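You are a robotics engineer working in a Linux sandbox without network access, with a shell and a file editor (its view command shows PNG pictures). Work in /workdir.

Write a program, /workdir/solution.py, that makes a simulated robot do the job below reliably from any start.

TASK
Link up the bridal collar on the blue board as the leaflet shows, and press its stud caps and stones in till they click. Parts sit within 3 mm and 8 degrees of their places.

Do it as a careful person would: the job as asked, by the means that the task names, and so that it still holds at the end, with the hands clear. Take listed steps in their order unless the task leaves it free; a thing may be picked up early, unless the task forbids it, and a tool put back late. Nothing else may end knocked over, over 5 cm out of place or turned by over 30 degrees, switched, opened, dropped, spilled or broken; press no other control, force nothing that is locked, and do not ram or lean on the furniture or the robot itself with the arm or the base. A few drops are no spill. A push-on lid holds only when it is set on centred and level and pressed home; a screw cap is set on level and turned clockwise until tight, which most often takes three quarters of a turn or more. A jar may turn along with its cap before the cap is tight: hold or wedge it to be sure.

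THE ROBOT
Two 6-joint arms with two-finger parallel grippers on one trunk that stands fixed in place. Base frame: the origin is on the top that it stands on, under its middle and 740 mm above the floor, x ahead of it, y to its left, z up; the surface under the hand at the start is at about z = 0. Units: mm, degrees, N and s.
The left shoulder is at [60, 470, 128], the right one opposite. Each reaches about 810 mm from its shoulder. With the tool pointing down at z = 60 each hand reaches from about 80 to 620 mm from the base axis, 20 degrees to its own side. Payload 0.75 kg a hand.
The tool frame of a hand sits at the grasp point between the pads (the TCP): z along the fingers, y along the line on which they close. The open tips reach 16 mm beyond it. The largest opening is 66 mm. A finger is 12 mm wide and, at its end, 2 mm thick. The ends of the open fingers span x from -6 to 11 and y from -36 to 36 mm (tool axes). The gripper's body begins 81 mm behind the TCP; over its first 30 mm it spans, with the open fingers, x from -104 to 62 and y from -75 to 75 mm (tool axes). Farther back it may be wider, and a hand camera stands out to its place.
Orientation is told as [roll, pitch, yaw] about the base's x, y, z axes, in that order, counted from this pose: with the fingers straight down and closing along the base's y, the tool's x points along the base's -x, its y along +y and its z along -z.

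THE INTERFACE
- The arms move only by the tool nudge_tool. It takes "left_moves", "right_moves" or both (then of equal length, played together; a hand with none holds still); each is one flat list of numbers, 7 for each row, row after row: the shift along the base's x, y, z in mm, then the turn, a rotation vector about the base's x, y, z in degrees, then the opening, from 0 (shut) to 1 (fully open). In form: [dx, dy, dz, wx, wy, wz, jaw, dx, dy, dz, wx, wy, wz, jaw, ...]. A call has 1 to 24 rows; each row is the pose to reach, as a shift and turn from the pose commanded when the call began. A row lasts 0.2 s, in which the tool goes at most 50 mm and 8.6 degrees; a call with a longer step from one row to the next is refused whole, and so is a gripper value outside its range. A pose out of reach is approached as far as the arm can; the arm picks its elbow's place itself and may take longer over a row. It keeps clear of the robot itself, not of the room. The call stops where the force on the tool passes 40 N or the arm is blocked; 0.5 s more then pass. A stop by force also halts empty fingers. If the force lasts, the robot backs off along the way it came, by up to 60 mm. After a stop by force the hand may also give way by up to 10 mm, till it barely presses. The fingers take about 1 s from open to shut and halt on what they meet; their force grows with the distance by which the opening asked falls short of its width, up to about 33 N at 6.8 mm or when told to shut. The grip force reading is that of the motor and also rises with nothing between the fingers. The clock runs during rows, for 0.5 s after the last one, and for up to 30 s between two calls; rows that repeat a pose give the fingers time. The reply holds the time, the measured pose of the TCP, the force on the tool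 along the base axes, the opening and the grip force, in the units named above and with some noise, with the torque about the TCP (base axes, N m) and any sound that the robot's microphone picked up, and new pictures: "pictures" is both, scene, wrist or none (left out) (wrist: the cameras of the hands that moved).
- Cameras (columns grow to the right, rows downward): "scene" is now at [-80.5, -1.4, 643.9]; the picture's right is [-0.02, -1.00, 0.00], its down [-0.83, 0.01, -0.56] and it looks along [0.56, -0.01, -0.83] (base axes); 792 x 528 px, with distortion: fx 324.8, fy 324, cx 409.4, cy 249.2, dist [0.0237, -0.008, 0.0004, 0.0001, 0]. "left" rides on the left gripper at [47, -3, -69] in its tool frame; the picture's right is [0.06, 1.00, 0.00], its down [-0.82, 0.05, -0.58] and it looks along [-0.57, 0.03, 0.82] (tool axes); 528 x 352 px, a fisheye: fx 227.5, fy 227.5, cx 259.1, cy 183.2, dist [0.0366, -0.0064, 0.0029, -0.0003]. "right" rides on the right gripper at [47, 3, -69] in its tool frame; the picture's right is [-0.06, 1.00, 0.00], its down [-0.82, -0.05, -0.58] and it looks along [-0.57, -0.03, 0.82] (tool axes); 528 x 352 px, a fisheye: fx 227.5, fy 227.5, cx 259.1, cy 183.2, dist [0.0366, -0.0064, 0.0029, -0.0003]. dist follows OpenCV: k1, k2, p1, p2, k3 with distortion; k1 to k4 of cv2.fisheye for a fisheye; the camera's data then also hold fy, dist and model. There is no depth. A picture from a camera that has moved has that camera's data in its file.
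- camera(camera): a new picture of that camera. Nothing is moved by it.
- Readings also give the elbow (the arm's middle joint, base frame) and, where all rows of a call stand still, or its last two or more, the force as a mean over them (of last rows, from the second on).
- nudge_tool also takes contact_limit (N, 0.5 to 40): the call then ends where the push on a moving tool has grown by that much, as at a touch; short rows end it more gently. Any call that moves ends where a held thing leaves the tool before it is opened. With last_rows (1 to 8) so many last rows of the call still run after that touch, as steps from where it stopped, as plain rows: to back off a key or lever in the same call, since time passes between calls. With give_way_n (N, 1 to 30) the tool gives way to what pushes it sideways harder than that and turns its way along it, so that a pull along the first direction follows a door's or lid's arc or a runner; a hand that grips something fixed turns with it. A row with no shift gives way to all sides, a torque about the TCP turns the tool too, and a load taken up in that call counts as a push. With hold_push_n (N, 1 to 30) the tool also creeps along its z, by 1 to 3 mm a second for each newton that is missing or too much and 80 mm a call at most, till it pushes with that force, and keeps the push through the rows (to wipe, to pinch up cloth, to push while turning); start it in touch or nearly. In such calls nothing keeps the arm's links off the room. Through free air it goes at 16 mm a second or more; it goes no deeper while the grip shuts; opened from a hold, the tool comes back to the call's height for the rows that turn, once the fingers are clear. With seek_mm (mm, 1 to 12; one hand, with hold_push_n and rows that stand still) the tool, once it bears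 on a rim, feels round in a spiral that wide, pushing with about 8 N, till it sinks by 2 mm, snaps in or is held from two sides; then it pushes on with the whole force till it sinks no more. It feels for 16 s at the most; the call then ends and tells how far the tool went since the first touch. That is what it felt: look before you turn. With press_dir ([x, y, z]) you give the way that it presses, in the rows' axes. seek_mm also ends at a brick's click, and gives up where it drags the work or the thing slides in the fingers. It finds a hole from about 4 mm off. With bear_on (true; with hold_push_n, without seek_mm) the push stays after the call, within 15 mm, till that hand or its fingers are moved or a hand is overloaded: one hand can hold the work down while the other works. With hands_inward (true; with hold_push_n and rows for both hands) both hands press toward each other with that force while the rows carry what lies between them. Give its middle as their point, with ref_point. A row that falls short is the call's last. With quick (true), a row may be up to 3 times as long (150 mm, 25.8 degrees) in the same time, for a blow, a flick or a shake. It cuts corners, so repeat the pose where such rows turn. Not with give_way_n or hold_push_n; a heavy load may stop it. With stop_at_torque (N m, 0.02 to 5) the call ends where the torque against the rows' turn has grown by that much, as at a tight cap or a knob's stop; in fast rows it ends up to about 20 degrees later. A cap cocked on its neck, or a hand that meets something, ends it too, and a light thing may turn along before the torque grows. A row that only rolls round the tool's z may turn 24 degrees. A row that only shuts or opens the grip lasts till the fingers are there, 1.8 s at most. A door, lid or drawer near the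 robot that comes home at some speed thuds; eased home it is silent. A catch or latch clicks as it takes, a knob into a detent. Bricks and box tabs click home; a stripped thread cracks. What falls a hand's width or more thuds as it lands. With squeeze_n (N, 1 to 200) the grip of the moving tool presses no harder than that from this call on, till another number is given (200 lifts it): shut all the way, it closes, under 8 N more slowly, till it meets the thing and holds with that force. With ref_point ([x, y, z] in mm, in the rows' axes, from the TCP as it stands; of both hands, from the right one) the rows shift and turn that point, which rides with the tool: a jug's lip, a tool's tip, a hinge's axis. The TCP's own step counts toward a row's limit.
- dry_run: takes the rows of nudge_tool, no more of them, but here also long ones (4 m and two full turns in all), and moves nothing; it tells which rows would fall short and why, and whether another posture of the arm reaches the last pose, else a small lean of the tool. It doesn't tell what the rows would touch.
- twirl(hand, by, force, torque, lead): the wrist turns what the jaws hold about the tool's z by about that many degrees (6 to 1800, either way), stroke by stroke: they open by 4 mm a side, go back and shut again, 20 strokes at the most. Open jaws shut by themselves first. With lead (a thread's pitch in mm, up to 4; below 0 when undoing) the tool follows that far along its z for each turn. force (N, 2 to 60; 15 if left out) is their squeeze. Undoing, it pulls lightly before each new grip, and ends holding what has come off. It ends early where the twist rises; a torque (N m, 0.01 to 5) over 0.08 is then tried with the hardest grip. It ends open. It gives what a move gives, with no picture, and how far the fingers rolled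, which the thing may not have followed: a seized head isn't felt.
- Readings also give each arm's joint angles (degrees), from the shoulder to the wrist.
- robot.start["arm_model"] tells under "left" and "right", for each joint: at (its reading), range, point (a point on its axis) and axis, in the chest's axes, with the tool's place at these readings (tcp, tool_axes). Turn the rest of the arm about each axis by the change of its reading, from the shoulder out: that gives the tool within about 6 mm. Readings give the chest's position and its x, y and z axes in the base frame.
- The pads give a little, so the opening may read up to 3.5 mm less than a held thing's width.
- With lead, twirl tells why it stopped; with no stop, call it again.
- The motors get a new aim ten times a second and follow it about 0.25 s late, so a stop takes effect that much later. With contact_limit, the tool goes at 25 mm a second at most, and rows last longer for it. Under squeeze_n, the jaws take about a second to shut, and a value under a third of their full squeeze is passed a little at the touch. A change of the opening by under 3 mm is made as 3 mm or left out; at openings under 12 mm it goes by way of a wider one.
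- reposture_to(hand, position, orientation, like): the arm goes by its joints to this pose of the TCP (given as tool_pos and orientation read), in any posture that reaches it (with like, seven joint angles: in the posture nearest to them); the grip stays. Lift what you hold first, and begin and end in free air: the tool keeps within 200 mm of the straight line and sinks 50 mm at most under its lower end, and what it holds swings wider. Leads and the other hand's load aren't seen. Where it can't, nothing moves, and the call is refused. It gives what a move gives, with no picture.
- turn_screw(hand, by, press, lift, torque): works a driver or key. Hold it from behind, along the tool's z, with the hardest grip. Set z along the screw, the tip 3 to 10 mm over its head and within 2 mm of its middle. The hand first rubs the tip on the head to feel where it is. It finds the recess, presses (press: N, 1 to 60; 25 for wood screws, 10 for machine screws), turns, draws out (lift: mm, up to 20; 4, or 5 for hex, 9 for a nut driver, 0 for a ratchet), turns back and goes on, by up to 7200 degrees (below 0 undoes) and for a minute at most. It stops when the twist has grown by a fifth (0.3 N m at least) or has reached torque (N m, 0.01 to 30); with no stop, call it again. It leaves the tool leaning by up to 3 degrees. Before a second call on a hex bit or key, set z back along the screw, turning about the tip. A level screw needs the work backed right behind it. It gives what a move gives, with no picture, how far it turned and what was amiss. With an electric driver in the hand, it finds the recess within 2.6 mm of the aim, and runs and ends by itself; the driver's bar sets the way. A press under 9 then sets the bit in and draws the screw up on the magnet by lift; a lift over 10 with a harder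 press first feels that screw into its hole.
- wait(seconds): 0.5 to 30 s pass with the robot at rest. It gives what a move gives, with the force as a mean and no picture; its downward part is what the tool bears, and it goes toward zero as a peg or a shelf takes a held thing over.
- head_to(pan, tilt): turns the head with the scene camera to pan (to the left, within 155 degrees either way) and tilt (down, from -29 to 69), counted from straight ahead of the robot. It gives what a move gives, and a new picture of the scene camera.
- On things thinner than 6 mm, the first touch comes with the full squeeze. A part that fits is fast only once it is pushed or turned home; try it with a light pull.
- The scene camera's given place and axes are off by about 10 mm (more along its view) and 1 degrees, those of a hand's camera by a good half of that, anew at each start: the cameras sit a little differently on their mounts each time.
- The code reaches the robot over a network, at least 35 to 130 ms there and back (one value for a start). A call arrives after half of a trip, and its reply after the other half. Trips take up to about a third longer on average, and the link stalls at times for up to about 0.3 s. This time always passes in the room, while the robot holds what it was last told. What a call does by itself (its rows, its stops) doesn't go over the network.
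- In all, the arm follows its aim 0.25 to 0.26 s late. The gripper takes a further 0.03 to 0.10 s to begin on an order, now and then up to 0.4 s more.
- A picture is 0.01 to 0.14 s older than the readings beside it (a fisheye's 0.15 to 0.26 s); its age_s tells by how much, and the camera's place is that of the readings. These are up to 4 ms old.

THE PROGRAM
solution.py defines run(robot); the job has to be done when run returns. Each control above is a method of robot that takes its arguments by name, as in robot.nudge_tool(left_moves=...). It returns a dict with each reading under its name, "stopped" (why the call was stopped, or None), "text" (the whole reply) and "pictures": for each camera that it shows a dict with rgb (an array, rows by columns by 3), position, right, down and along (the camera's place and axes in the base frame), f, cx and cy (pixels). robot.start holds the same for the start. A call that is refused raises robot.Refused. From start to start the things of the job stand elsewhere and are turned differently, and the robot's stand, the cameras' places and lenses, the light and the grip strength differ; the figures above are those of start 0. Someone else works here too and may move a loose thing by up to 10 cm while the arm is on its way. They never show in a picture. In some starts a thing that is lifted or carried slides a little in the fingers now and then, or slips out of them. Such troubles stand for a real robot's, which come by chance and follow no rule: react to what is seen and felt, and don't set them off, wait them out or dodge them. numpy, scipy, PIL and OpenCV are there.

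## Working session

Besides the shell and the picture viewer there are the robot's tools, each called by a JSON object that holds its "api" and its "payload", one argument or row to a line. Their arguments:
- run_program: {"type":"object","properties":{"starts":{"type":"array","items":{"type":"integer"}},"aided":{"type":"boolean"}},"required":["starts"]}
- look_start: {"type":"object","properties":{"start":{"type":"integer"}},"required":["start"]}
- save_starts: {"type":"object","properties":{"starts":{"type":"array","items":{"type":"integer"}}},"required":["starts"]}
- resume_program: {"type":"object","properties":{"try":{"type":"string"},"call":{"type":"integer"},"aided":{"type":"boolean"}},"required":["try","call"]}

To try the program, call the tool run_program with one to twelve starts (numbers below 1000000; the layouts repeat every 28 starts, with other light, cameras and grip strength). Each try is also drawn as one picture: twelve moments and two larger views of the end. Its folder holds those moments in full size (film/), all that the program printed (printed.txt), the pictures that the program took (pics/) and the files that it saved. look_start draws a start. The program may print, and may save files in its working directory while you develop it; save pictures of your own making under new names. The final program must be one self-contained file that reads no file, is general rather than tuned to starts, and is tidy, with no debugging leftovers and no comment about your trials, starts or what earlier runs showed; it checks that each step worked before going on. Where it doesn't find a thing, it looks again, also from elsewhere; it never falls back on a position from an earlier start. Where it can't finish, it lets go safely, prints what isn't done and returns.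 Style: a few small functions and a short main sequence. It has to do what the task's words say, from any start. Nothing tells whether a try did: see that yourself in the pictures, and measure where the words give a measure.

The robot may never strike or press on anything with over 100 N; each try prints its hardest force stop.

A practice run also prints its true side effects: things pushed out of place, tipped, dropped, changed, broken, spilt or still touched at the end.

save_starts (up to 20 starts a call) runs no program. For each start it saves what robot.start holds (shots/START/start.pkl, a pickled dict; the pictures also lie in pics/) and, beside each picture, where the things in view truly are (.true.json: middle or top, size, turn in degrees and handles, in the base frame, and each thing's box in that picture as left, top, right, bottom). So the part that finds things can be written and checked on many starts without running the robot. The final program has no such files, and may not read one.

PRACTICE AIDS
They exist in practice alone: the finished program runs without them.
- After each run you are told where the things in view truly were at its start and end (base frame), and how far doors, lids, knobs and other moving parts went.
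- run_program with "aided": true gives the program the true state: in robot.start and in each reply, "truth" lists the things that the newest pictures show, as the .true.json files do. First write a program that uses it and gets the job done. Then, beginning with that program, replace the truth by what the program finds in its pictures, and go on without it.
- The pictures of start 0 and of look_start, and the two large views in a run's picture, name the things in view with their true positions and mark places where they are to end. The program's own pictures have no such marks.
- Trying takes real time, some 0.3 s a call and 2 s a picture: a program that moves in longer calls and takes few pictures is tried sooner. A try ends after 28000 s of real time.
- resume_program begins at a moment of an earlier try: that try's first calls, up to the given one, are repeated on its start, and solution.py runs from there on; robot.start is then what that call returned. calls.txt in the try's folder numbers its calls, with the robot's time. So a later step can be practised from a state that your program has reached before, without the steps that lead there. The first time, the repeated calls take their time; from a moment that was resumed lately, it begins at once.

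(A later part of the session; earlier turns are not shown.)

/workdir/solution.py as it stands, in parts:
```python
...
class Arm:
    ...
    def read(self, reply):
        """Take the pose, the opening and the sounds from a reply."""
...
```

```bash
cd /workdir; python mkfinal.py solution.py; grep -n "#" solution.py | cut -c1-170; grep -n "open(\|print(\|import \|truth\|start\b" solution.py | cut -c1-140; sed -n '/^# -* the job/,$p' solution.py
```

```text
unused arg outline eye
1280 lines
20:# ---------------------------------------------------------------- poses
84:# ---------------------------------------------------------------- the kit
86:FELT, FELT_HEIGHT = np.array([124.15, 104.45]), 16.0        # half sizes; the board's x is to the right
87:TABS = flat(0, -123), flat(0, 123)                          # the bright tabs that bolt the board down
127:    blur = 2.5                                              # px; the gloss washes its outline out
134:        self.grip = np.array([0, 0, 0.6 * shoulder])        # where the fingertips go
161:        self.grip = np.array([0, bezels[0][1], 3.7])        # it is held by the wall of its first bezel
218:# The plates in the leaflet's order, each with the pose of its mark on the board.
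226:# A hand's frame lies between its fingertips: z up the fingers, y along their travel, x away from its camera.
249:# ---------------------------------------------------------------- pictures
379:    tilt = 90 if best is not standing else 180 if dull else 0                       # the dome always has a highlight
456:# ---------------------------------------------------------------- one arm
460:WRIST, TOOL_POINT = np.array([2.7, 0, 216.3]), np.array([2.7, 0, 16.6])     # in the hand's frame
462:STIFFNESS = np.array([6000, 6000, 6000, 1000, 1000, 1000])                 # N mm for a degree
487:        self.play = np.array([(0, 0.2), (-0.9, 1.1), (-0.3, 0.4), (0, 0.25), (0, 0.3), (0, 0.25)])  # middle, half width
490:        self.clicks = self.pops = 0                         # how often a part was heard to go home, or to come out
491:        self.part = self.held = self.source = None          # the part in work, its pose in the hand and where it lay
673:# ---------------------------------------------------------------- the bench
675:# From where a hand looks at the board: so far back, aside and up, with so much lean, roll and turn.
693:        self.board = self.leaflets = self.scene_pose = self.scene_grey = None       # set by the survey
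694:        self.laid, self.seated = {}, []         # the plates on the board by name; the caps and stones in them
695:        self.fallen = set()                     # the kinds of part of which one may have toppled
699:        self.first_view = None                  # the head's first view in this step
700:        self.last_spot = None                   # where this step's part has left the fingers
844:# ---------------------------------------------------------------- choosing a grasp
933:# ---------------------------------------------------------------- finding a part
940:    if isinstance(part, Plate) and share < 0.85:            # it may rest on pins, studs or another plate
998:        faint = bench.loose(view, part, spot[:2, 3], 40, 0.2)       # the hand's shadow may dull it
1006:# ---------------------------------------------------------------- handling a part
1094:        if righted and tilt_of(T) > 135:                    # what was stood on its base cannot rest on its dome
1111:# ---------------------------------------------------------------- the job
7:import copy
8:import itertools
10:import cv2
11:import numpy as np
12:from scipy import ndimage, optimize
13:from scipy.spatial.transform import Rotation
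339:def fit(view, shape, start, spread, reaches=(6, 3, 2, 2)):
342:    It is sought near start; spread is the doubt about that, along and about the shape's own axes.
345:        return start @ pose(*(x * spread).reshape(2, 3))
426:        start = flat(*points[top][:2], middle[2], yaws[scores[(...,) + top].argmax()])
427:        T, share = fit(view, part, start, (3, 3, 5, 6, 6, 5), (6, 4, 2, 2))
437:    start = flat(*points[np.unravel_index(inside.argmax(), inside.shape)], -90)
438:    return fit(view, FELT_EDGE, start, (20, 20, 12, 1.2, 1.2, 10), (12, 6, 3, 2, 2))
492:        self.read(robot.start)
494:        self.mount = inv(self.hand()) @ camera_pose(robot.start["pictures"][side])
562:    def row(self, start, end):
563:        return gap(*(self.forward(q) @ pose(TOOL_POINT) for q in (end, start)))
591:        start, last, lead, way, aims = self.q, self.q, self.aim - self.q, np.zeros(6), []
599:            self.learn_play(way, np.linalg.norm(self.q[:3] - start[:3]))
814:    T, share = best_fit(fit(view, edges, start, (5, 5, 7, 0.7, 0.7, 0.7), (30, 20, 10, 5, 3, 2, 2)) for start in starts)
1257:            print(f"Setback: {why}.")
1280:    print("Not done: " + "; ".join(step[0] for step in steps) if steps else "The collar is done.")
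# ---------------------------------------------------------------- the job

def place_of(bench, name, board):
    """Where a plate is to go: on its mark, or for a link over the studs as they stand."""
    plate, mark = PLACES[name]
    if plate is not LINK:
        return board @ mark
    studs = np.array([(T @ seat)[:3, 3] for other, T in bench.laid.values() for _, seat in other.studs])
    eyes = carry(board @ mark, [(-LUG, 0, 0), (LUG, 0, 0)])
    a, b = (studs[np.linalg.norm(studs - eye, axis=1).argmin()] for eye in eyes)
    return flat(*(a + b)[:2] / 2, FELT_HEIGHT, np.degrees(np.arctan2(*(b - a)[1::-1])))


def check_laid(bench, arm, name):
    """See that a plate lies flat on its mark, and keep its pose."""
    plate, mark = PLACES[name]
    arm.set_opening(FULL_OPENING)
    view = arm.look()
    T = measure(bench.blanked(view), plate, bench.board @ mark)
    if T is None:
        raise Trouble(f"the {name} is not seen in its place")
    miss = gap(T, bench.board_in(view.without([(plate, T)])) @ mark)
    if np.linalg.norm(miss[:2]) > 2.4 or miss[2] > 2.5 or tilt_of(T) > 3 or abs(miss[5]) > 5:
        raise Trouble(f"the {name} does not lie flat on its mark")
    bench.laid[name] = plate, on_level(T, FELT_HEIGHT)


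def lay(bench, name):
    """Lay a plate between its pins, or a link over its two studs."""
    plate = PLACES[name][0]
    arm, place = fetch(bench, plate, [place_of(bench, name, bench.board)])
    arm.travel(raised(place, 28) @ inv(arm.held), 2)
    view = arm.look()
    if not check_hold(arm, bench.blanked(view)):
        raise Trouble(f"the {name} is not seen well in the fingers")
    view = view.without([(plate, arm.hand() @ arm.held)])
    bench.refresh(view)
    land(arm, place_of(bench, name, bench.board_in(view)), 7.5 if plate is LINK else 4.7)
    let_go(arm)
    check_laid(bench, arm, name)


def set_on(bench, name, part, seat):
    """Fetch a stone or cap and leave it on its seat in a laid plate; the arm that has done it."""
    arm, place = fetch(bench, part, spins(bench.laid[name][1] @ seat))
    aside = 30 * unit((carry(bench.board, (0, 70, 0)) - place[:3, 3])[:2])
    hovers = [pose((*shift, 32)) @ place @ inv(arm.held) for shift in (aside, (0, 0))]
    for hover in hovers if clearance(hovers[0], 0, bench.leaflets) > 5 else hovers[1:]:
        arm.travel(hover, 2)
        view = arm.look()
        seen = check_hold(arm, view)
        bench.refresh(view.without([(part, arm.hand() @ arm.held)]))
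        if seen:
            break
    place = flat(*(bench.laid[name][1] @ seat)[:3, 3], yaw_of(place))
    land(arm, place, STUD_TOP - CAP_SEAT if part is CAP else BEZEL_TOP - BEZEL_FLOOR)
    let_go(arm)
    arm.part = bench.last_spot = None
    return arm


def press_home(bench, arm, part, place):
    """Press on a stone or cap with the shut fingers, harder and harder; tell if it then stands at its seat's height."""
    obstacles = bench.obstacles()
    top = min(spins(raised(place, part.height)),
              key=lambda T: strain(arm, T, 0, obstacles) + 0.05 * abs(gap(T, arm.hand())[5]))
    arm.opening = 0
    arm.travel(raised(top, 6), 1.8)
    for force in (4, 11, 16, 21, 26):
        arm.bear(top, force)
        height = gap(arm.hand(), top)[2]
        if not -3 < height < 4 or (force > 10 and (bench.clicked() or height > 2.8)):
            break
    arm.go(raised(top, 30), 10, step=10)
    return abs(height) < 3


def take_off(bench, part, spot):
    """Move a stone or cap that has strayed onto the collar to a free spot, unless the grip makes it click in."""
    arm = bench.nearest(spot)
    walls = [ring(carry(T @ seat, (0, 0, -BEZEL_FLOOR)), stone.radius + 1.6, [BEZEL_TOP], 32)
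             for plate, T in bench.laid.values() for stone, seat in plate.bezels]
    around, opening = near(np.concatenate([bench.obstacles(), *walls]), spot), part.width + 11
    _, hand = cheapest((strain(arm, S, opening, around) + 20 * (clearance(S, opening, around) < 1.2) + 2 * height, S)
                       for height in (5, 9, 12.5) for S in spins(raised(spot, height)))
    grasp(bench, arm, part, hand @ pose(-part.grip), pose(-part.grip), by_sight=False)
    for height in (0, 2, 3, 3):
        lift(arm, height)
        if bench.clicked():
            raise Trouble(f"the {part.name} is still to be pressed")
    lift(arm, 20)
    set_down(bench, arm, best_place(arm, part, arm.held, bench.free_spots(part, arm.stretch), bench.obstacles())[1])


def press_in(bench, name, part, seat):
    """Bring a stone or cap to its seat, unless it has fallen right onto that, and press it home."""
    place, spot = bench.laid[name][1] @ seat, bench.stray(part)
    if bench.clicked() or (spot is not None and apart(spot, place) < 4):
        arm = bench.nearest(place)
    else:
        if spot is not None:
            take_off(bench, part, spot)
        arm = set_on(bench, name, part, seat)
        place = bench.laid[name][1] @ seat
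    if not (press_home(bench, arm, part, place) and bench.clicked()):
        bench.fallen.add(part)
        if not bench.clicked() and (spot := bench.stray(part)) is not None:
            take_off(bench, part, spot)
        raise Trouble(f"the {part.name} has not clicked in")
    bench.seated.append((part, place))


def press_again(bench):
    """If a stone or cap was heard to pop out, press on all of them once more."""
    for part, place in bench.seated if any(arm.pops for arm in bench.arms) else ():
        bench.begin_step()
        bench.make_way(bench.nearest(place))
        if not press_home(bench, bench.nearest(place), part, place):
            raise Trouble(f"a {part.name} has left its seat")


def tidy_up(bench):
    """Put back what a hand still holds, note where the part in work is, and take the hands clear."""
    for arm in bench.arms:
        bench.fallen.add(arm.part)
        if arm.holds() and not bench.clicked():
            lift(arm, 15)
            set_down(bench, arm, arm.source)
        elif arm.part:
            arm.part, bench.last_spot = None, arm.hand() @ arm.held
        if arm.hand()[2, 3] < SAFE_HEIGHT:
            let_go(arm)
    bench.make_way()
    for arm in bench.arms:
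        arm.anchor()


def persist(bench, step, *arguments, tries=8):
    """Do a step, after any trouble anew; tell if it is done."""
    for attempt in range(tries):
        try:
            if attempt:
                tidy_up(bench)
            step(bench, *arguments)
            return True
        except (Trouble, bench.robot.Refused, ValueError, IndexError) as why:
            print(f"Setback: {why}.")
    return False


def list_steps(bench):
    """The job in the leaflet's order: each step's name, its function and its arguments."""
    steps = [("find the board", survey)]
    steps += [(f"tie the {arm.side} hand to the board", tie_to_board, arm) for arm in bench.arms]
    steps += [(f"lay the {name}", lay, name) for name in PLACES]
    for seats in ("studs", "bezels"):
        steps += [(f"press in a {part.name} on the {name}", press_in, name, part, seat)
                  for name, (plate, _) in PLACES.items() for part, seat in getattr(plate, seats)]
    return steps + [("make sure that nothing has popped out", press_again)]


def run(robot):
    bench = Bench(robot)
    persist(bench, tidy_up)
    steps = list_steps(bench)
    while steps and persist(bench, *steps[0][1:]):
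        del steps[0]
        bench.begin_step()
    persist(bench, tidy_up)
    print("Not done: " + "; ".join(step[0] for step in steps) if steps else "The collar is done.")
```

```bash
cd /workdir; cp solution.py old/final_041.py; md5sum solution.py
```

```text
606c0c8a7c6babc7a4db79cbc7d9a268  solution.py
```

{"api": "run_program", "payload": {
  "starts": [103,104,105,106,107,108,109,111,112,113,114,115]
}}

```text
start 103: the program ran to its end; ended at 910 s after 553 calls; force stops 0; side effects: none; picture: runs/041_start103/film.png
truly, at the start (base frame, mm): long pendant plate middle [216.0, 160.0, 6.0], turned 118.0 degrees; left end plate middle [450.0, 264.0, 5.0], turned 149.0 degrees; right end plate middle [322.0, 217.0, 5.0], turned -84.0 degrees; link plate middle [95.0, 254.0, 4.0], turned -95.0 degrees; link plate middle [183.0, 273.0, 4.0], turned -7.0 degrees; stud cap middle [438.0, -298.0, 6.0], turned -73.0 degrees; stud cap middle [101.0, 3.0, 6.0], turned -168.0 degrees; stud cap middle [405.0, -206.0, 6.0], turned -119.0 degrees; stud cap middle [393.0, -349.0, 6.0], turned -106.0 degrees; red cabochon middle [120.0, -260.0, 8.0], turned 122.0 degrees; white cabochon middle [10.0, -301.0, 7.0], turned 139.0 degrees; white cabochon middle [248.0, -451.0, 7.0], turned -155.0 degrees; green cabochon middle [361.0, -205.0, 8.0], turned -131.0 degrees; green cabochon middle [82.0, -115.0, 8.0], turned -111.0 degrees; blue cabochon middle [234.0, -241.0, 8.0], turned -128.0 degrees; blue cabochon middle [419.0, -139.0, 8.0], turned -178.0 degrees
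truly, at the end (base frame, mm): long pendant plate middle [196.0, -30.0, 22.0], turned -91.0 degrees; left end plate middle [291.0, 66.0, 21.0], turned -154.0 degrees; right end plate middle [291.0, -127.0, 21.0], turned -23.0 degrees; link plate middle [229.0, -87.0, 20.0], turned -59.0 degrees; link plate middle [230.0, 25.0, 20.0], turned -121.0 degrees; stud cap middle [255.0, 41.0, 26.0], turned -30.0 degrees; stud cap middle [227.0, -4.0, 26.0], turned -76.0 degrees; stud cap middle [254.0, -103.0, 26.0], turned -64.0 degrees; stud cap middle [227.0, -57.0, 26.0], turned -17.0 degrees; red cabochon middle [221.0, -31.0, 26.0], turned 91.0 degrees; white cabochon middle [194.0, -30.0, 25.0], turned 35.0 degrees; white cabochon middle [171.0, -30.0, 25.0], turned -154.0 degrees; green cabochon middle [234.0, 22.0, 26.0], turned -146.0 degrees; green cabochon middle [233.0, -84.0, 26.0], turned -64.0 degrees; blue cabochon middle [275.0, -120.0, 26.0], turned -49.0 degrees; blue cabochon middle [276.0, 60.0, 26.0], turned -15.0 degrees
Setback: the blue stone has not clicked in.
The collar is done.

start 104: the program ran to its end; ended at 874 s after 530 calls; force stops 0; side effects: none; picture: runs/041_start104/film.png
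truly, at the start (base frame, mm): long pendant plate middle [227.0, 224.0, 6.0], turned -91.0 degrees; left end plate middle [435.0, 401.0, 5.0], turned -71.0 degrees; right end plate middle [360.0, 223.0, 5.0], turned -108.0 degrees; link plate middle [50.0, 216.0, 4.0], turned 90.0 degrees; link plate middle [182.0, 376.0, 4.0], turned 4.0 degrees; stud cap middle [351.0, -196.0, 6.0], turned 89.0 degrees; stud cap middle [223.0, -131.0, 6.0], turned 53.0 degrees; stud cap middle [303.0, -145.0, 6.0], turned 129.0 degrees; stud cap middle [65.0, -158.0, 6.0], turned -74.0 degrees; red cabochon middle [294.0, -201.0, 8.0], turned -50.0 degrees; white cabochon middle [375.0, -164.0, 7.0], turned 143.0 degrees; white cabochon middle [401.0, -403.0, 7.0], turned -99.0 degrees; green cabochon middle [143.0, -235.0, 8.0], turned -97.0 degrees; green cabochon middle [54.0, -271.0, 8.0], turned 14.0 degrees; blue cabochon middle [94.0, -86.0, 8.0], turned -151.0 degrees; blue cabochon middle [392.0, 99.0, 8.0], turned 110.0 degrees
truly, at the end (base frame, mm): long pendant plate middle [197.0, 19.0, 22.0], turned -90.0 degrees; left end plate middle [291.0, 117.0, 21.0], turned -154.0 degrees; right end plate middle [291.0, -78.0, 21.0], turned -28.0 degrees; link plate middle [232.0, -36.0, 20.0], turned -57.0 degrees; link plate middle [231.0, 75.0, 20.0], turned -121.0 degrees; stud cap middle [255.0, 91.0, 26.0], turned 160.0 degrees; stud cap middle [228.0, -7.0, 27.0], turned -127.0 degrees; stud cap middle [257.0, -51.0, 26.0], turned 144.0 degrees; stud cap middle [228.0, 46.0, 26.0], turned 61.0 degrees; red cabochon middle [222.0, 20.0, 26.0], turned 39.0 degrees; white cabochon middle [195.0, 19.0, 25.0], turned 68.0 degrees; white cabochon middle [172.0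, 19.0, 25.0], turned 48.0 degrees; green cabochon middle [235.0, 72.0, 26.0], turned -144.0 degrees; green cabochon middle [236.0, -33.0, 26.0], turned 46.0 degrees; blue cabochon middle [276.0, -70.0, 26.0], turned -121.0 degrees; blue cabochon middle [276.0, 110.0, 26.0], turned -178.0 degrees
Setback: the left end plate is no longer there.
The collar is done.

start 105: the program ran to its end; ended at 808 s after 504 calls; force stops 0; side effects: none; picture: runs/041_start105/film.png
truly, at the start (base frame, mm): long pendant plate middle [275.0, 128.0, 6.0], turned 75.0 degrees; left end plate middle [583.0, 170.0, 5.0], turned 49.0 degrees; right end plate middle [394.0, 138.0, 5.0], turned -95.0 degrees; link plate middle [37.0, 111.0, 4.0], turned 29.0 degrees; link plate middle [114.0, -44.0, 4.0], turned 124.0 degrees; stud cap middle [356.0, -412.0, 6.0], turned 162.0 degrees; stud cap middle [240.0, -391.0, 6.0], turned 132.0 degrees; stud cap middle [527.0, -362.0, 6.0], turned 147.0 degrees; stud cap middle [353.0, -456.0, 6.0], turned 32.0 degrees; red cabochon middle [332.0, -241.0, 8.0], turned -84.0 degrees; white cabochon middle [347.0, -497.0, 7.0], turned -116.0 degrees; white cabochon middle [200.0, -390.0, 7.0], turned 80.0 degrees; green cabochon middle [507.0, -414.0, 8.0], turned 165.0 degrees; green cabochon middle [329.0, -312.0, 8.0], turned 137.0 degrees; blue cabochon middle [256.0, -329.0, 8.0], turned 75.0 degrees; blue cabochon middle [20.0, -332.0, 8.0], turned 82.0 degrees
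truly, at the end (base frame, mm): long pendant plate middle [247.0, -80.0, 22.0], turned -89.0 degrees; left end plate middle [341.0, 17.0, 21.0], turned -156.0 degrees; right end plate middle [342.0, -177.0, 21.0], turned -26.0 degrees; link plate middle [281.0, -135.0, 20.0], turned -58.0 degrees; link plate middle [279.0, -24.0, 20.0], turned -121.0 degrees; stud cap middle [306.0, -152.0, 26.0], turned -149.0 degrees; stud cap middle [277.0, -53.0, 26.0], turned 178.0 degrees; stud cap middle [304.0, -8.0, 26.0], turned -69.0 degrees; stud cap middle [278.0, -106.0, 26.0], turned 122.0 degrees; red cabochon middle [272.0, -79.0, 26.0], turned 142.0 degrees; white cabochon middle [222.0, -80.0, 25.0], turned -100.0 degrees; white cabochon middle [245.0, -80.0, 25.0], turned 66.0 degrees; green cabochon middle [284.0, -27.0, 26.0], turned -31.0 degrees; green cabochon middle [285.0, -133.0, 26.0], turned -147.0 degrees; blue cabochon middle [325.0, 10.0, 26.0], turned 99.0 degrees; blue cabochon middle [327.0, -170.0, 26.0], turned 70.0 degrees
The collar is done.

start 106: the program ran to its end; ended at 870 s after 534 calls; force stops 0; side effects: none; picture: runs/041_start106/film.png
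truly, at the start (base frame, mm): long pendant plate middle [323.0, 111.0, 6.0], turned -98.0 degrees; left end plate middle [439.0, 250.0, 5.0], turned -87.0 degrees; right end plate middle [319.0, 215.0, 5.0], turned 179.0 degrees; link plate middle [94.0, 265.0, 4.0], turned 18.0 degrees; link plate middle [150.0, 148.0, 4.0], turned 157.0 degrees; stud cap middle [420.0, -266.0, 6.0], turned 50.0 degrees; stud cap middle [420.0, -413.0, 6.0], turned -173.0 degrees; stud cap middle [263.0, -285.0, 6.0], turned -139.0 degrees; stud cap middle [154.0, -70.0, 6.0], turned -129.0 degrees; red cabochon middle [345.0, -287.0, 8.0], turned -174.0 degrees; white cabochon middle [120.0, -286.0, 7.0], turned 106.0 degrees; white cabochon middle [335.0, -403.0, 7.0], turned 46.0 degrees; green cabochon middle [246.0, -466.0, 8.0], turned -41.0 degrees; green cabochon middle [199.0, -454.0, 8.0], turned -163.0 degrees; blue cabochon middle [347.0, -240.0, 8.0], turned 31.0 degrees; blue cabochon middle [203.0, -254.0, 8.0], turned -30.0 degrees
truly, at the end (base frame, mm): long pendant plate middle [246.0, -80.0, 22.0], turned -90.0 degrees; left end plate middle [341.0, 16.0, 21.0], turned -156.0 degrees; right end plate middle [341.0, -176.0, 21.0], turned -24.0 degrees; link plate middle [280.0, -135.0, 20.0], turned -60.0 degrees; link plate middle [279.0, -24.0, 20.0], turned -121.0 degrees; stud cap middle [304.0, -152.0, 26.0], turned 10.0 degrees; stud cap middle [304.0, -8.0, 26.0], turned 31.0 degrees; stud cap middle [277.0, -106.0, 26.0], turned -94.0 degrees; stud cap middle [277.0, -53.0, 26.0], turned -129.0 degrees; red cabochon middle [271.0, -80.0, 26.0], turned 110.0 degrees; white cabochon middle [221.0, -80.0, 25.0], turned 46.0 degrees; white cabochon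 middle [244.0, -80.0, 25.0], turned 29.0 degrees; green cabochon middle [284.0, -27.0, 26.0], turned 17.0 degrees; green cabochon middle [284.0, -133.0, 26.0], turned -58.0 degrees; blue cabochon middle [325.0, 10.0, 26.0], turned 10.0 degrees; blue cabochon middle [325.0, -170.0, 26.0], turned 21.0 degrees
The collar is done.

start 107: the program ran to its end; ended at 812 s after 505 calls; force stops 0; side effects: none; picture: runs/041_start107/film.png
truly, at the start (base frame, mm): long pendant plate middle [273.0, 167.0, 6.0], turned 88.0 degrees; left end plate middle [449.0, 272.0, 5.0], turned -128.0 degrees; right end plate middle [-14.0, 147.0, 5.0], turned -178.0 degrees; link plate middle [103.0, 211.0, 4.0], turned -13.0 degrees; link plate middle [316.0, 278.0, 4.0], turned -86.0 degrees; stud cap middle [176.0, -185.0, 6.0], turned 163.0 degrees; stud cap middle [403.0, -96.0, 6.0], turned -48.0 degrees; stud cap middle [254.0, -230.0, 6.0], turned 85.0 degrees; stud cap middle [329.0, -399.0, 6.0], turned 53.0 degrees; red cabochon middle [400.0, -151.0, 8.0], turned -39.0 degrees; white cabochon middle [15.0, -205.0, 7.0], turned -93.0 degrees; white cabochon middle [267.0, -366.0, 7.0], turned -96.0 degrees; green cabochon middle [162.0, -243.0, 8.0], turned 173.0 degrees; green cabochon middle [432.0, -329.0, 8.0], turned -45.0 degrees; blue cabochon middle [100.0, -367.0, 8.0], turned 145.0 degrees; blue cabochon middle [362.0, 145.0, 8.0], turned 12.0 degrees
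truly, at the end (base frame, mm): long pendant plate middle [196.0, -31.0, 22.0], turned -91.0 degrees; left end plate middle [291.0, 66.0, 21.0], turned -153.0 degrees; right end plate middle [291.0, -126.0, 21.0], turned -23.0 degrees; link plate middle [229.0, -87.0, 20.0], turned -59.0 degrees; link plate middle [231.0, 24.0, 20.0], turned -122.0 degrees; stud cap middle [227.0, -5.0, 26.0], turned 162.0 degrees; stud cap middle [256.0, 40.0, 26.0], turned 23.0 degrees; stud cap middle [254.0, -103.0, 26.0], turned 93.0 degrees; stud cap middle [227.0, -58.0, 26.0], turned 127.0 degrees; red cabochon middle [221.0, -31.0, 26.0], turned 95.0 degrees; white cabochon middle [171.0, -30.0, 25.0], turned 177.0 degrees; white cabochon middle [194.0, -31.0, 25.0], turned -112.0 degrees; green cabochon middle [233.0, -85.0, 26.0], turned -140.0 degrees; green cabochon middle [235.0, 22.0, 26.0], turned 43.0 degrees; blue cabochon middle [275.0, -120.0, 26.0], turned -178.0 degrees; blue cabochon middle [276.0, 59.0, 26.0], turned -6.0 degrees
The collar is done.

start 108: the program ran to its end; ended at 788 s after 492 calls; force stops 0; side effects: none; picture: runs/041_start108/film.png
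truly, at the start (base frame, mm): long pendant plate middle [139.0, 54.0, 6.0], turned -45.0 degrees; left end plate middle [461.0, 114.0, 5.0], turned -109.0 degrees; right end plate middle [346.0, 88.0, 5.0], turned -79.0 degrees; link plate middle [106.0, 179.0, 4.0], turned 87.0 degrees; link plate middle [214.0, 183.0, 4.0], turned -66.0 degrees; stud cap middle [398.0, -116.0, 6.0], turned -117.0 degrees; stud cap middle [184.0, -379.0, 6.0], turned 124.0 degrees; stud cap middle [302.0, -488.0, 6.0], turned 138.0 degrees; stud cap middle [190.0, -471.0, 6.0], turned -100.0 degrees; red cabochon middle [406.0, -238.0, 8.0], turned -54.0 degrees; white cabochon middle [399.0, -179.0, 7.0], turned -29.0 degrees; white cabochon middle [258.0, -570.0, 7.0], turned 4.0 degrees; green cabochon middle [283.0, -437.0, 8.0], turned 143.0 degrees; green cabochon middle [51.0, -251.0, 8.0], turned -121.0 degrees; blue cabochon middle [306.0, -343.0, 8.0], turned 62.0 degrees; blue cabochon middle [112.0, -164.0, 8.0], turned 7.0 degrees
truly, at the end (base frame, mm): long pendant plate middle [197.0, -130.0, 22.0], turned -90.0 degrees; left end plate middle [291.0, -34.0, 21.0], turned -154.0 degrees; right end plate middle [291.0, -227.0, 21.0], turned -26.0 degrees; link plate middle [231.0, -187.0, 20.0], turned -58.0 degrees; link plate middle [231.0, -76.0, 20.0], turned -122.0 degrees; stud cap middle [256.0, -59.0, 26.0], turned 136.0 degrees; stud cap middle [228.0, -104.0, 26.0], turned 155.0 degrees; stud cap middle [228.0, -157.0, 26.0], turned -128.0 degrees; stud cap middle [255.0, -202.0, 26.0], turned -35.0 degrees; red cabochon middle [222.0, -131.0, 26.0], turned 171.0 degrees; white cabochon middle [195.0, -130.0, 25.0], turned 166.0 degrees; white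 cabochon middle [172.0, -130.0, 25.0], turned 33.0 degrees; green cabochon middle [235.0, -78.0, 26.0], turned -158.0 degrees; green cabochon middle [235.0, -184.0, 26.0], turned -104.0 degrees; blue cabochon middle [276.0, -41.0, 26.0], turned 104.0 degrees; blue cabochon middle [276.0, -221.0, 26.0], turned -49.0 degrees
The collar is done.

start 109: the program ran to its end; ended at 845 s after 531 calls; force stops 0; side effects: none; picture: runs/041_start109/film.png
truly, at the start (base frame, mm): long pendant plate middle [177.0, 211.0, 6.0], turned -79.0 degrees; left end plate middle [450.0, 348.0, 5.0], turned -70.0 degrees; right end plate middle [331.0, 251.0, 5.0], turned -95.0 degrees; link plate middle [10.0, 188.0, 4.0], turned -65.0 degrees; link plate middle [225.0, 342.0, 4.0], turned -82.0 degrees; stud cap middle [163.0, -257.0, 6.0], turned -9.0 degrees; stud cap middle [305.0, -314.0, 6.0], turned -55.0 degrees; stud cap middle [139.0, -163.0, 6.0], turned 16.0 degrees; stud cap middle [93.0, -247.0, 6.0], turned 101.0 degrees; red cabochon middle [374.0, -243.0, 8.0], turned 92.0 degrees; white cabochon middle [180.0, -200.0, 7.0], turned -22.0 degrees; white cabochon middle [209.0, -391.0, 7.0], turned 178.0 degrees; green cabochon middle [279.0, -213.0, 8.0], turned -93.0 degrees; green cabochon middle [98.0, 55.0, 8.0], turned -89.0 degrees; blue cabochon middle [393.0, -111.0, 8.0], turned 63.0 degrees; blue cabochon middle [372.0, -308.0, 8.0], turned 48.0 degrees
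truly, at the end (base frame, mm): long pendant plate middle [196.0, 20.0, 22.0], turned -91.0 degrees; left end plate middle [291.0, 116.0, 21.0], turned -155.0 degrees; right end plate middle [291.0, -77.0, 21.0], turned -24.0 degrees; link plate middle [229.0, -37.0, 20.0], turned -59.0 degrees; link plate middle [230.0, 75.0, 20.0], turned -121.0 degrees; stud cap middle [227.0, -7.0, 26.0], turned 20.0 degrees; stud cap middle [255.0, 92.0, 26.0], turned -31.0 degrees; stud cap middle [254.0, -53.0, 26.0], turned 9.0 degrees; stud cap middle [227.0, 46.0, 26.0], turned 101.0 degrees; red cabochon middle [221.0, 19.0, 26.0], turned 43.0 degrees; white cabochon middle [171.0, 20.0, 25.0], turned -66.0 degrees; white cabochon middle [194.0, 20.0, 25.0], turned 168.0 degrees; green cabochon middle [234.0, 72.0, 26.0], turned -79.0 degrees; green cabochon middle [234.0, -34.0, 26.0], turned 2.0 degrees; blue cabochon middle [275.0, -70.0, 26.0], turned 85.0 degrees; blue cabochon middle [275.0, 110.0, 26.0], turned 44.0 degrees
Setback: the pendant plate is no longer there.
The collar is done.

start 111: the program ran to its end; ended at 773 s after 492 calls; force stops 0; side effects: none; picture: runs/041_start111/film.png
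truly, at the start (base frame, mm): long pendant plate middle [136.0, -12.0, 6.0], turned -158.0 degrees; left end plate middle [446.0, 84.0, 5.0], turned -87.0 degrees; right end plate middle [269.0, 10.0, 5.0], turned -70.0 degrees; link plate middle [267.0, 151.0, 4.0], turned -72.0 degrees; link plate middle [356.0, 90.0, 4.0], turned 89.0 degrees; stud cap middle [120.0, -291.0, 6.0], turned -49.0 degrees; stud cap middle [207.0, -432.0, 6.0], turned -75.0 degrees; stud cap middle [431.0, -630.0, 6.0], turned 45.0 degrees; stud cap middle [253.0, -358.0, 6.0], turned -6.0 degrees; red cabochon middle [157.0, -370.0, 8.0], turned 161.0 degrees; white cabochon middle [457.0, -496.0, 7.0], turned -69.0 degrees; white cabochon middle [526.0, -475.0, 7.0], turned 107.0 degrees; green cabochon middle [361.0, -453.0, 8.0], turned -83.0 degrees; green cabochon middle [291.0, -390.0, 8.0], turned -172.0 degrees; blue cabochon middle [97.0, -599.0, 8.0], turned 67.0 degrees; blue cabochon middle [411.0, -504.0, 8.0], turned -116.0 degrees
truly, at the end (base frame, mm): long pendant plate middle [246.0, -180.0, 22.0], turned -89.0 degrees; left end plate middle [341.0, -83.0, 21.0], turned -156.0 degrees; right end plate middle [341.0, -277.0, 21.0], turned -26.0 degrees; link plate middle [280.0, -235.0, 20.0], turned -59.0 degrees; link plate middle [279.0, -123.0, 20.0], turned -122.0 degrees; stud cap middle [305.0, -251.0, 26.0], turned -74.0 degrees; stud cap middle [276.0, -153.0, 26.0], turned -13.0 degrees; stud cap middle [305.0, -108.0, 26.0], turned 114.0 degrees; stud cap middle [277.0, -205.0, 26.0], turned 55.0 degrees; red cabochon middle [271.0, -179.0, 26.0], turned 162.0 degrees; white cabochon middle [244.0, -180.0, 25.0], turned -25.0 degrees; white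 cabochon middle [221.0, -180.0, 25.0], turned -132.0 degrees; green cabochon middle [283.0, -126.0, 26.0], turned -23.0 degrees; green cabochon middle [284.0, -233.0, 26.0], turned -80.0 degrees; blue cabochon middle [325.0, -90.0, 26.0], turned -163.0 degrees; blue cabochon middle [326.0, -270.0, 26.0], turned -112.0 degrees
The collar is done.

start 112: the program ran to its end; ended at 840 s after 534 calls; force stops 0; side effects: none; picture: runs/041_start112/film.png
truly, at the start (base frame, mm): long pendant plate middle [220.0, 161.0, 6.0], turned -8.0 degrees; left end plate middle [481.0, 202.0, 5.0], turned 61.0 degrees; right end plate middle [356.0, 208.0, 5.0], turned 154.0 degrees; link plate middle [93.0, 319.0, 4.0], turned -83.0 degrees; link plate middle [241.0, 264.0, 4.0], turned 164.0 degrees; stud cap middle [221.0, -292.0, 6.0], turned 108.0 degrees; stud cap middle [291.0, -280.0, 6.0], turned -92.0 degrees; stud cap middle [344.0, -232.0, 6.0], turned -148.0 degrees; stud cap middle [71.0, -118.0, 6.0], turned -78.0 degrees; red cabochon middle [186.0, -356.0, 8.0], turned 99.0 degrees; white cabochon middle [133.0, -304.0, 7.0], turned 113.0 degrees; white cabochon middle [281.0, -170.0, 7.0], turned -87.0 degrees; green cabochon middle [186.0, -197.0, 8.0], turned -143.0 degrees; green cabochon middle [314.0, -352.0, 8.0], turned 77.0 degrees; blue cabochon middle [325.0, -196.0, 8.0], turned -92.0 degrees; blue cabochon middle [293.0, 133.0, 8.0], turned -110.0 degrees
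truly, at the end (base frame, mm): long pendant plate middle [196.0, -30.0, 22.0], turned -91.0 degrees; left end plate middle [291.0, 66.0, 21.0], turned -154.0 degrees; right end plate middle [291.0, -127.0, 21.0], turned -28.0 degrees; link plate middle [231.0, -87.0, 20.0], turned -55.0 degrees; link plate middle [230.0, 25.0, 20.0], turned -121.0 degrees; stud cap middle [227.0, -57.0, 26.0], turned 152.0 degrees; stud cap middle [257.0, -101.0, 26.0], turned -72.0 degrees; stud cap middle [255.0, 41.0, 26.0], turned -33.0 degrees; stud cap middle [227.0, -4.0, 26.0], turned -63.0 degrees; red cabochon middle [221.0, -31.0, 26.0], turned -171.0 degrees; white cabochon middle [171.0, -30.0, 25.0], turned 53.0 degrees; white cabochon middle [194.0, -30.0, 25.0], turned 18.0 degrees; green cabochon middle [235.0, -84.0, 26.0], turned -93.0 degrees; green cabochon middle [234.0, 22.0, 26.0], turned 119.0 degrees; blue cabochon middle [276.0, 60.0, 26.0], turned -98.0 degrees; blue cabochon middle [276.0, -120.0, 26.0], turned -65.0 degrees
Setback: the pendant plate is no longer there.
Setback: the left arm was stopped: stopped in row 6 (left hand): the held thing left the tool; the commanded pose is now the measured one.
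The collar is done.

start 113: the program ran to its end; ended at 810 s after 488 calls; force stops 0; side effects: none; picture: runs/041_start113/film.png
truly, at the start (base frame, mm): long pendant plate middle [220.0, 197.0, 6.0], turned -148.0 degrees; left end plate middle [428.0, 313.0, 5.0], turned 163.0 degrees; right end plate middle [344.0, 181.0, 5.0], turned -86.0 degrees; link plate middle [116.0, 322.0, 4.0], turned 134.0 degrees; link plate middle [295.0, 315.0, 4.0], turned 77.0 degrees; stud cap middle [396.0, 43.0, 6.0], turned 116.0 degrees; stud cap middle [294.0, -386.0, 6.0], turned 29.0 degrees; stud cap middle [204.0, -455.0, 6.0], turned -76.0 degrees; stud cap middle [285.0, -262.0, 6.0], turned 41.0 degrees; red cabochon middle [190.0, -292.0, 8.0], turned 132.0 degrees; white cabochon middle [392.0, -131.0, 7.0], turned 101.0 degrees; white cabochon middle [392.0, -233.0, 7.0], turned 54.0 degrees; green cabochon middle [404.0, -300.0, 8.0], turned 71.0 degrees; green cabochon middle [256.0, -211.0, 8.0], turned 42.0 degrees; blue cabochon middle [263.0, -327.0, 8.0], turned -10.0 degrees; blue cabochon middle [331.0, -216.0, 8.0], turned 89.0 degrees
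truly, at the end (base frame, mm): long pendant plate middle [196.0, -30.0, 22.0], turned -90.0 degrees; left end plate middle [291.0, 67.0, 21.0], turned -154.0 degrees; right end plate middle [291.0, -127.0, 21.0], turned -26.0 degrees; link plate middle [231.0, -86.0, 20.0], turned -57.0 degrees; link plate middle [230.0, 26.0, 20.0], turned -123.0 degrees; stud cap middle [255.0, 41.0, 26.0], turned -128.0 degrees; stud cap middle [227.0, -3.0, 26.0], turned 89.0 degrees; stud cap middle [227.0, -56.0, 26.0], turned 1.0 degrees; stud cap middle [255.0, -101.0, 26.0], turned 61.0 degrees; red cabochon middle [221.0, -30.0, 26.0], turned -152.0 degrees; white cabochon middle [171.0, -30.0, 25.0], turned 13.0 degrees; white cabochon middle [194.0, -30.0, 25.0], turned -35.0 degrees; green cabochon middle [234.0, 23.0, 26.0], turned -172.0 degrees; green cabochon middle [235.0, -83.0, 26.0], turned 106.0 degrees; blue cabochon middle [276.0, -120.0, 26.0], turned 54.0 degrees; blue cabochon middle [276.0, 60.0, 26.0], turned 86.0 degrees
The collar is done.

start 114: the program ran to its end; ended at 852 s after 512 calls; force stops 0; side effects: none; picture: runs/041_start114/film.png
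truly, at the start (base frame, mm): long pendant plate middle [47.0, 126.0, 6.0], turned 161.0 degrees; left end plate middle [495.0, 305.0, 5.0], turned -98.0 degrees; right end plate middle [367.0, 168.0, 5.0], turned -3.0 degrees; link plate middle [91.0, 319.0, 4.0], turned -125.0 degrees; link plate middle [219.0, 250.0, 4.0], turned -70.0 degrees; stud cap middle [230.0, -201.0, 6.0], turned -25.0 degrees; stud cap middle [301.0, -404.0, 6.0], turned 103.0 degrees; stud cap middle [411.0, -144.0, 6.0], turned 149.0 degrees; stud cap middle [293.0, -268.0, 6.0], turned -24.0 degrees; red cabochon middle [171.0, -295.0, 8.0], turned -93.0 degrees; white cabochon middle [194.0, -223.0, 7.0], turned -93.0 degrees; white cabochon middle [402.0, -376.0, 7.0], turned 2.0 degrees; green cabochon middle [30.0, -181.0, 8.0], turned 150.0 degrees; green cabochon middle [248.0, -312.0, 8.0], turned -2.0 degrees; blue cabochon middle [365.0, -317.0, 8.0], turned 152.0 degrees; blue cabochon middle [87.0, -107.0, 8.0], turned 178.0 degrees
truly, at the end (base frame, mm): long pendant plate middle [197.0, -31.0, 22.0], turned -90.0 degrees; left end plate middle [291.0, 67.0, 21.0], turned -153.0 degrees; right end plate middle [291.0, -127.0, 21.0], turned -26.0 degrees; link plate middle [231.0, -87.0, 20.0], turned -58.0 degrees; link plate middle [231.0, 24.0, 20.0], turned -122.0 degrees; stud cap middle [228.0, -4.0, 26.0], turned -9.0 degrees; stud cap middle [256.0, -102.0, 26.0], turned 151.0 degrees; stud cap middle [256.0, 41.0, 26.0], turned -138.0 degrees; stud cap middle [227.0, -57.0, 27.0], turned 35.0 degrees; red cabochon middle [222.0, -31.0, 26.0], turned -62.0 degrees; white cabochon middle [172.0, -30.0, 25.0], turned -154.0 degrees; white cabochon middle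 [195.0, -31.0, 25.0], turned -14.0 degrees; green cabochon middle [236.0, -84.0, 26.0], turned 167.0 degrees; green cabochon middle [235.0, 22.0, 26.0], turned 26.0 degrees; blue cabochon middle [276.0, 60.0, 26.0], turned 149.0 degrees; blue cabochon middle [276.0, -120.0, 26.0], turned -132.0 degrees
Setback: the right end plate is no longer there.
The collar is done.

start 115: the program ran to its end; ended at 796 s after 518 calls; force stops 0; side effects: none; picture: runs/041_start115/film.png
truly, at the start (base frame, mm): long pendant plate middle [235.0, 167.0, 6.0], turned -165.0 degrees; left end plate middle [248.0, 283.0, 5.0], turned 9.0 degrees; right end plate middle [352.0, 177.0, 5.0], turned -86.0 degrees; link plate middle [-1.0, 135.0, 4.0], turned 163.0 degrees; link plate middle [94.0, 131.0, 4.0], turned -94.0 degrees; stud cap middle [408.0, -196.0, 6.0], turned -68.0 degrees; stud cap middle [122.0, -181.0, 6.0], turned -10.0 degrees; stud cap middle [288.0, -232.0, 6.0], turned 123.0 degrees; stud cap middle [405.0, -112.0, 6.0], turned -166.0 degrees; red cabochon middle [270.0, -421.0, 8.0], turned 126.0 degrees; white cabochon middle [164.0, -230.0, 7.0], turned -154.0 degrees; white cabochon middle [361.0, -226.0, 7.0], turned -146.0 degrees; green cabochon middle [196.0, -337.0, 8.0], turned -92.0 degrees; green cabochon middle [81.0, -222.0, 8.0], turned 115.0 degrees; blue cabochon middle [254.0, -229.0, 8.0], turned 101.0 degrees; blue cabochon middle [210.0, -228.0, 8.0], turned 124.0 degrees
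truly, at the end (base frame, mm): long pendant plate middle [196.0, -30.0, 22.0], turned -90.0 degrees; left end plate middle [291.0, 67.0, 21.0], turned -153.0 degrees; right end plate middle [291.0, -127.0, 21.0], turned -28.0 degrees; link plate middle [231.0, 25.0, 20.0], turned -123.0 degrees; link plate middle [231.0, -85.0, 20.0], turned -57.0 degrees; stud cap middle [256.0, -101.0, 27.0], turned -159.0 degrees; stud cap middle [227.0, -4.0, 26.0], turned -10.0 degrees; stud cap middle [227.0, -57.0, 26.0], turned -177.0 degrees; stud cap middle [256.0, 41.0, 26.0], turned -94.0 degrees; red cabochon middle [221.0, -30.0, 26.0], turned -113.0 degrees; white cabochon middle [171.0, -30.0, 25.0], turned 145.0 degrees; white cabochon middle [194.0, -30.0, 25.0], turned -56.0 degrees; green cabochon middle [235.0, 22.0, 26.0], turned -66.0 degrees; green cabochon middle [235.0, -83.0, 26.0], turned 133.0 degrees; blue cabochon middle [276.0, -120.0, 26.0], turned 147.0 degrees; blue cabochon middle [276.0, 60.0, 26.0], turned -179.0 degrees
Setback: the left arm was stopped: stopped in row 8 (left hand): the held thing left the tool; the commanded pose is now the measured one.
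The collar is done.
```

View /workdir/runs/041_start103/film.png

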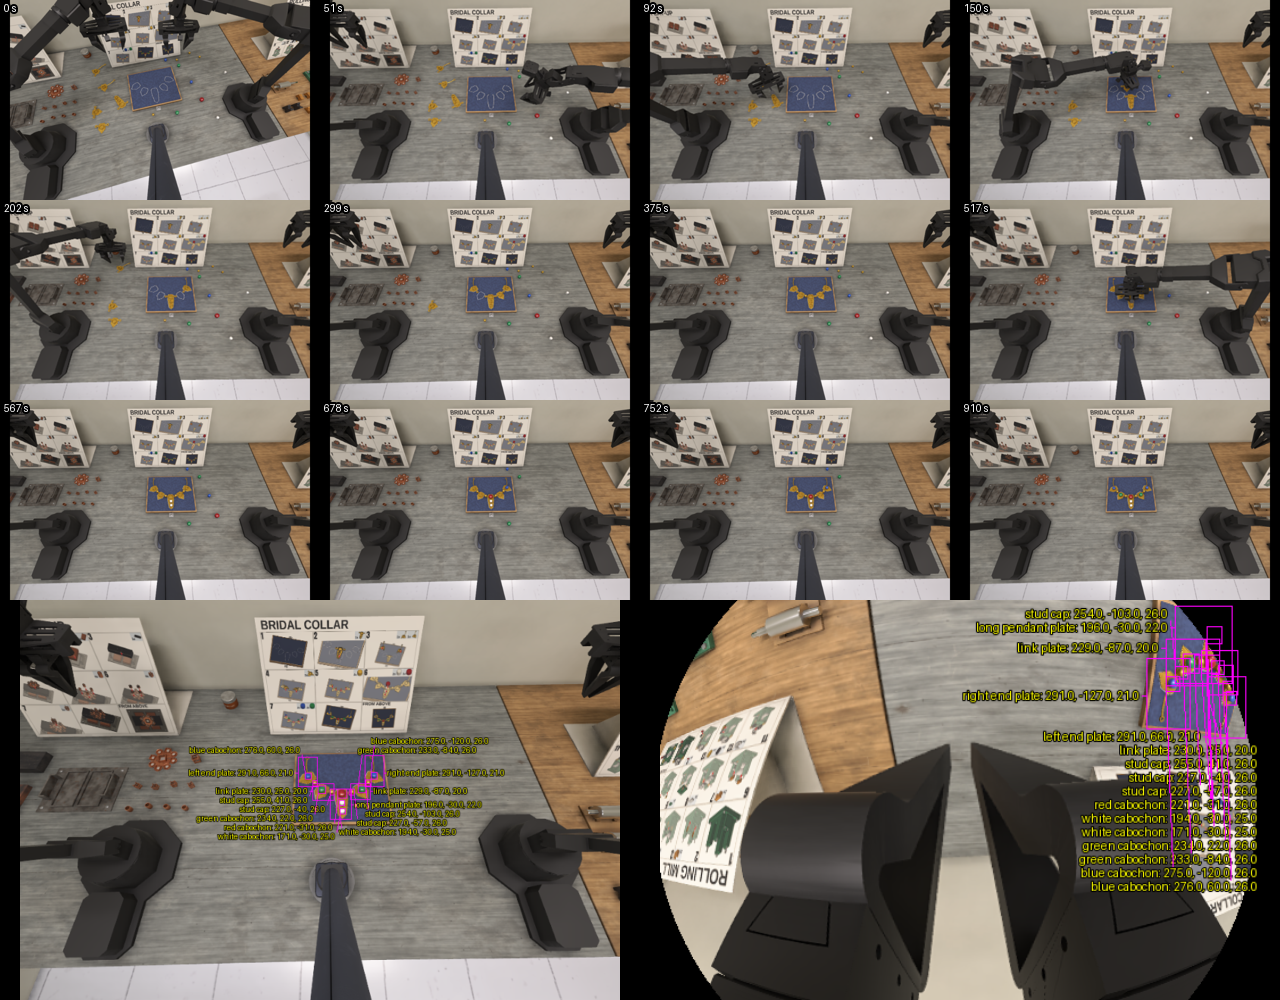

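```bash
cd /workdir; ls runs/041_start103 runs/041_start103/film; ls runs/041_start103/pics | tail -42 | grep png | tr '\n' ' '; grep -c . runs/041_start103/calls.txt
```

```text
runs/041_start103:
calls.txt
film
film.png
pics
printed.txt
solution.py

runs/041_start103/film:
00_0s.png
01_51s.png
02_92s.png
03_150s.png
04_202s.png
05_299s.png
06_375s.png
07_517s.png
08_567s.png
09_678s.png
10_752s.png
11_910s.png
493_right.png 495_right.png 498_right.png 501_right.png 513_left.png 515_left.png 519_left.png 522_left.png 526_left.png 529_left.png 539_scene.png 541_right.png 545_right.png 548_right.png 553_right.png 556_right.png 568_scene.png 570_right.png 573_right.png 576_right.png 580_right.png 553
```

```bash
cd /workdir && md5sum solution.py old/final_041.py && wc -l solution.py && python -c "import ast;ast.parse(open('solution.py').read());print('ok')" && grep -nE "open\(|truth|pickle|imwrite|\.save|np\.load|start [0-9]|trial|debug" solution.py | head; grep -n "print(" solution.py; ls runs | tail -14
```

```text
606c0c8a7c6babc7a4db79cbc7d9a268  solution.py
606c0c8a7c6babc7a4db79cbc7d9a268  old/final_041.py
1280 solution.py
ok
1257:            print(f"Setback: {why}.")
1280:    print("Not done: " + "; ".join(step[0] for step in steps) if steps else "The collar is done.")
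040_start98
040_start99
041_start103
041_start104
041_start105
041_start106
041_start107
041_start108
041_start109
041_start111
041_start112
041_start113
041_start114
041_start115
```

```bash
cd /workdir && for d in runs/041_*; do echo "== $d"; cat $d/printed.txt | tail -8; done; sed -n 1,40p solution.py; tail -60 solution.py
```

```text
== runs/041_start103
Setback: the blue stone has not clicked in.
The collar is done.
== runs/041_start104
Setback: the left end plate is no longer there.
The collar is done.
== runs/041_start105
The collar is done.
== runs/041_start106
The collar is done.
== runs/041_start107
The collar is done.
== runs/041_start108
The collar is done.
== runs/041_start109
Setback: the pendant plate is no longer there.
The collar is done.
== runs/041_start111
The collar is done.
== runs/041_start112
Setback: the pendant plate is no longer there.
Setback: the left arm was stopped: stopped in row 6 (left hand): the held thing left the tool; the commanded pose is now the measured one.
The collar is done.
== runs/041_start113
The collar is done.
== runs/041_start114
Setback: the right end plate is no longer there.
The collar is done.
== runs/041_start115
Setback: the left arm was stopped: stopped in row 8 (left hand): the held thing left the tool; the commanded pose is now the measured one.
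The collar is done.
"""Link up the bridal collar on the blue board, then press in its stud caps and stones.

The arm readings are too coarse for this work, so each hand camera is first tied to its own
fingertips and to the board. Every part is then measured in the fingers and steered onto its place.
Lengths are in mm, angles in degrees, poses are 4 x 4 matrices.
"""
import copy
import itertools

import cv2
import numpy as np
from scipy import ndimage, optimize
from scipy.spatial.transform import Rotation


class Trouble(Exception):
    """A step did not work."""


# ---------------------------------------------------------------- poses

def pose(shift=(0, 0, 0), turn=(0, 0, 0)):
    """The pose with that position and that rotation vector."""
    T = np.eye(4)
    T[:3, :3] = cv2.Rodrigues(np.radians(np.asarray(turn, float)))[0]
    T[:3, 3] = shift
    return T


def flat(x, y, z=0.0, yaw=0.0):
    return pose((x, y, z), (0, 0, yaw))


def inv(T):
    return np.linalg.inv(T)


def carry(T, points):
    """Points given in the frame T, told in the frame that T is given in."""
    return np.asarray(points, float) @ T[:3, :3].T + T[:3, 3]


def press_again(bench):
    """If a stone or cap was heard to pop out, press on all of them once more."""
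    for part, place in bench.seated if any(arm.pops for arm in bench.arms) else ():
        bench.begin_step()
        bench.make_way(bench.nearest(place))
        if not press_home(bench, bench.nearest(place), part, place):
            raise Trouble(f"a {part.name} has left its seat")


def tidy_up(bench):
    """Put back what a hand still holds, note where the part in work is, and take the hands clear."""
    for arm in bench.arms:
        bench.fallen.add(arm.part)
        if arm.holds() and not bench.clicked():
            lift(arm, 15)
            set_down(bench, arm, arm.source)
        elif arm.part:
            arm.part, bench.last_spot = None, arm.hand() @ arm.held
        if arm.hand()[2, 3] < SAFE_HEIGHT:
            let_go(arm)
    bench.make_way()
    for arm in bench.arms:
        arm.anchor()


def persist(bench, step, *arguments, tries=8):
    """Do a step, after any trouble anew; tell if it is done."""
    for attempt in range(tries):
        try:
            if attempt:
                tidy_up(bench)
            step(bench, *arguments)
            return True
        except (Trouble, bench.robot.Refused, ValueError, IndexError) as why:
            print(f"Setback: {why}.")
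    return False


def list_steps(bench):
    """The job in the leaflet's order: each step's name, its function and its arguments."""
    steps = [("find the board", survey)]
    steps += [(f"tie the {arm.side} hand to the board", tie_to_board, arm) for arm in bench.arms]
    steps += [(f"lay the {name}", lay, name) for name in PLACES]
    for seats in ("studs", "bezels"):
        steps += [(f"press in a {part.name} on the {name}", press_in, name, part, seat)
                  for name, (plate, _) in PLACES.items() for part, seat in getattr(plate, seats)]
    return steps + [("make sure that nothing has popped out", press_again)]


def run(robot):
    bench = Bench(robot)
    persist(bench, tidy_up)
    steps = list_steps(bench)
    while steps and persist(bench, *steps[0][1:]):
        del steps[0]
        bench.begin_step()
    persist(bench, tidy_up)
    print("Not done: " + "; ".join(step[0] for step in steps) if steps else "The collar is done.")
```

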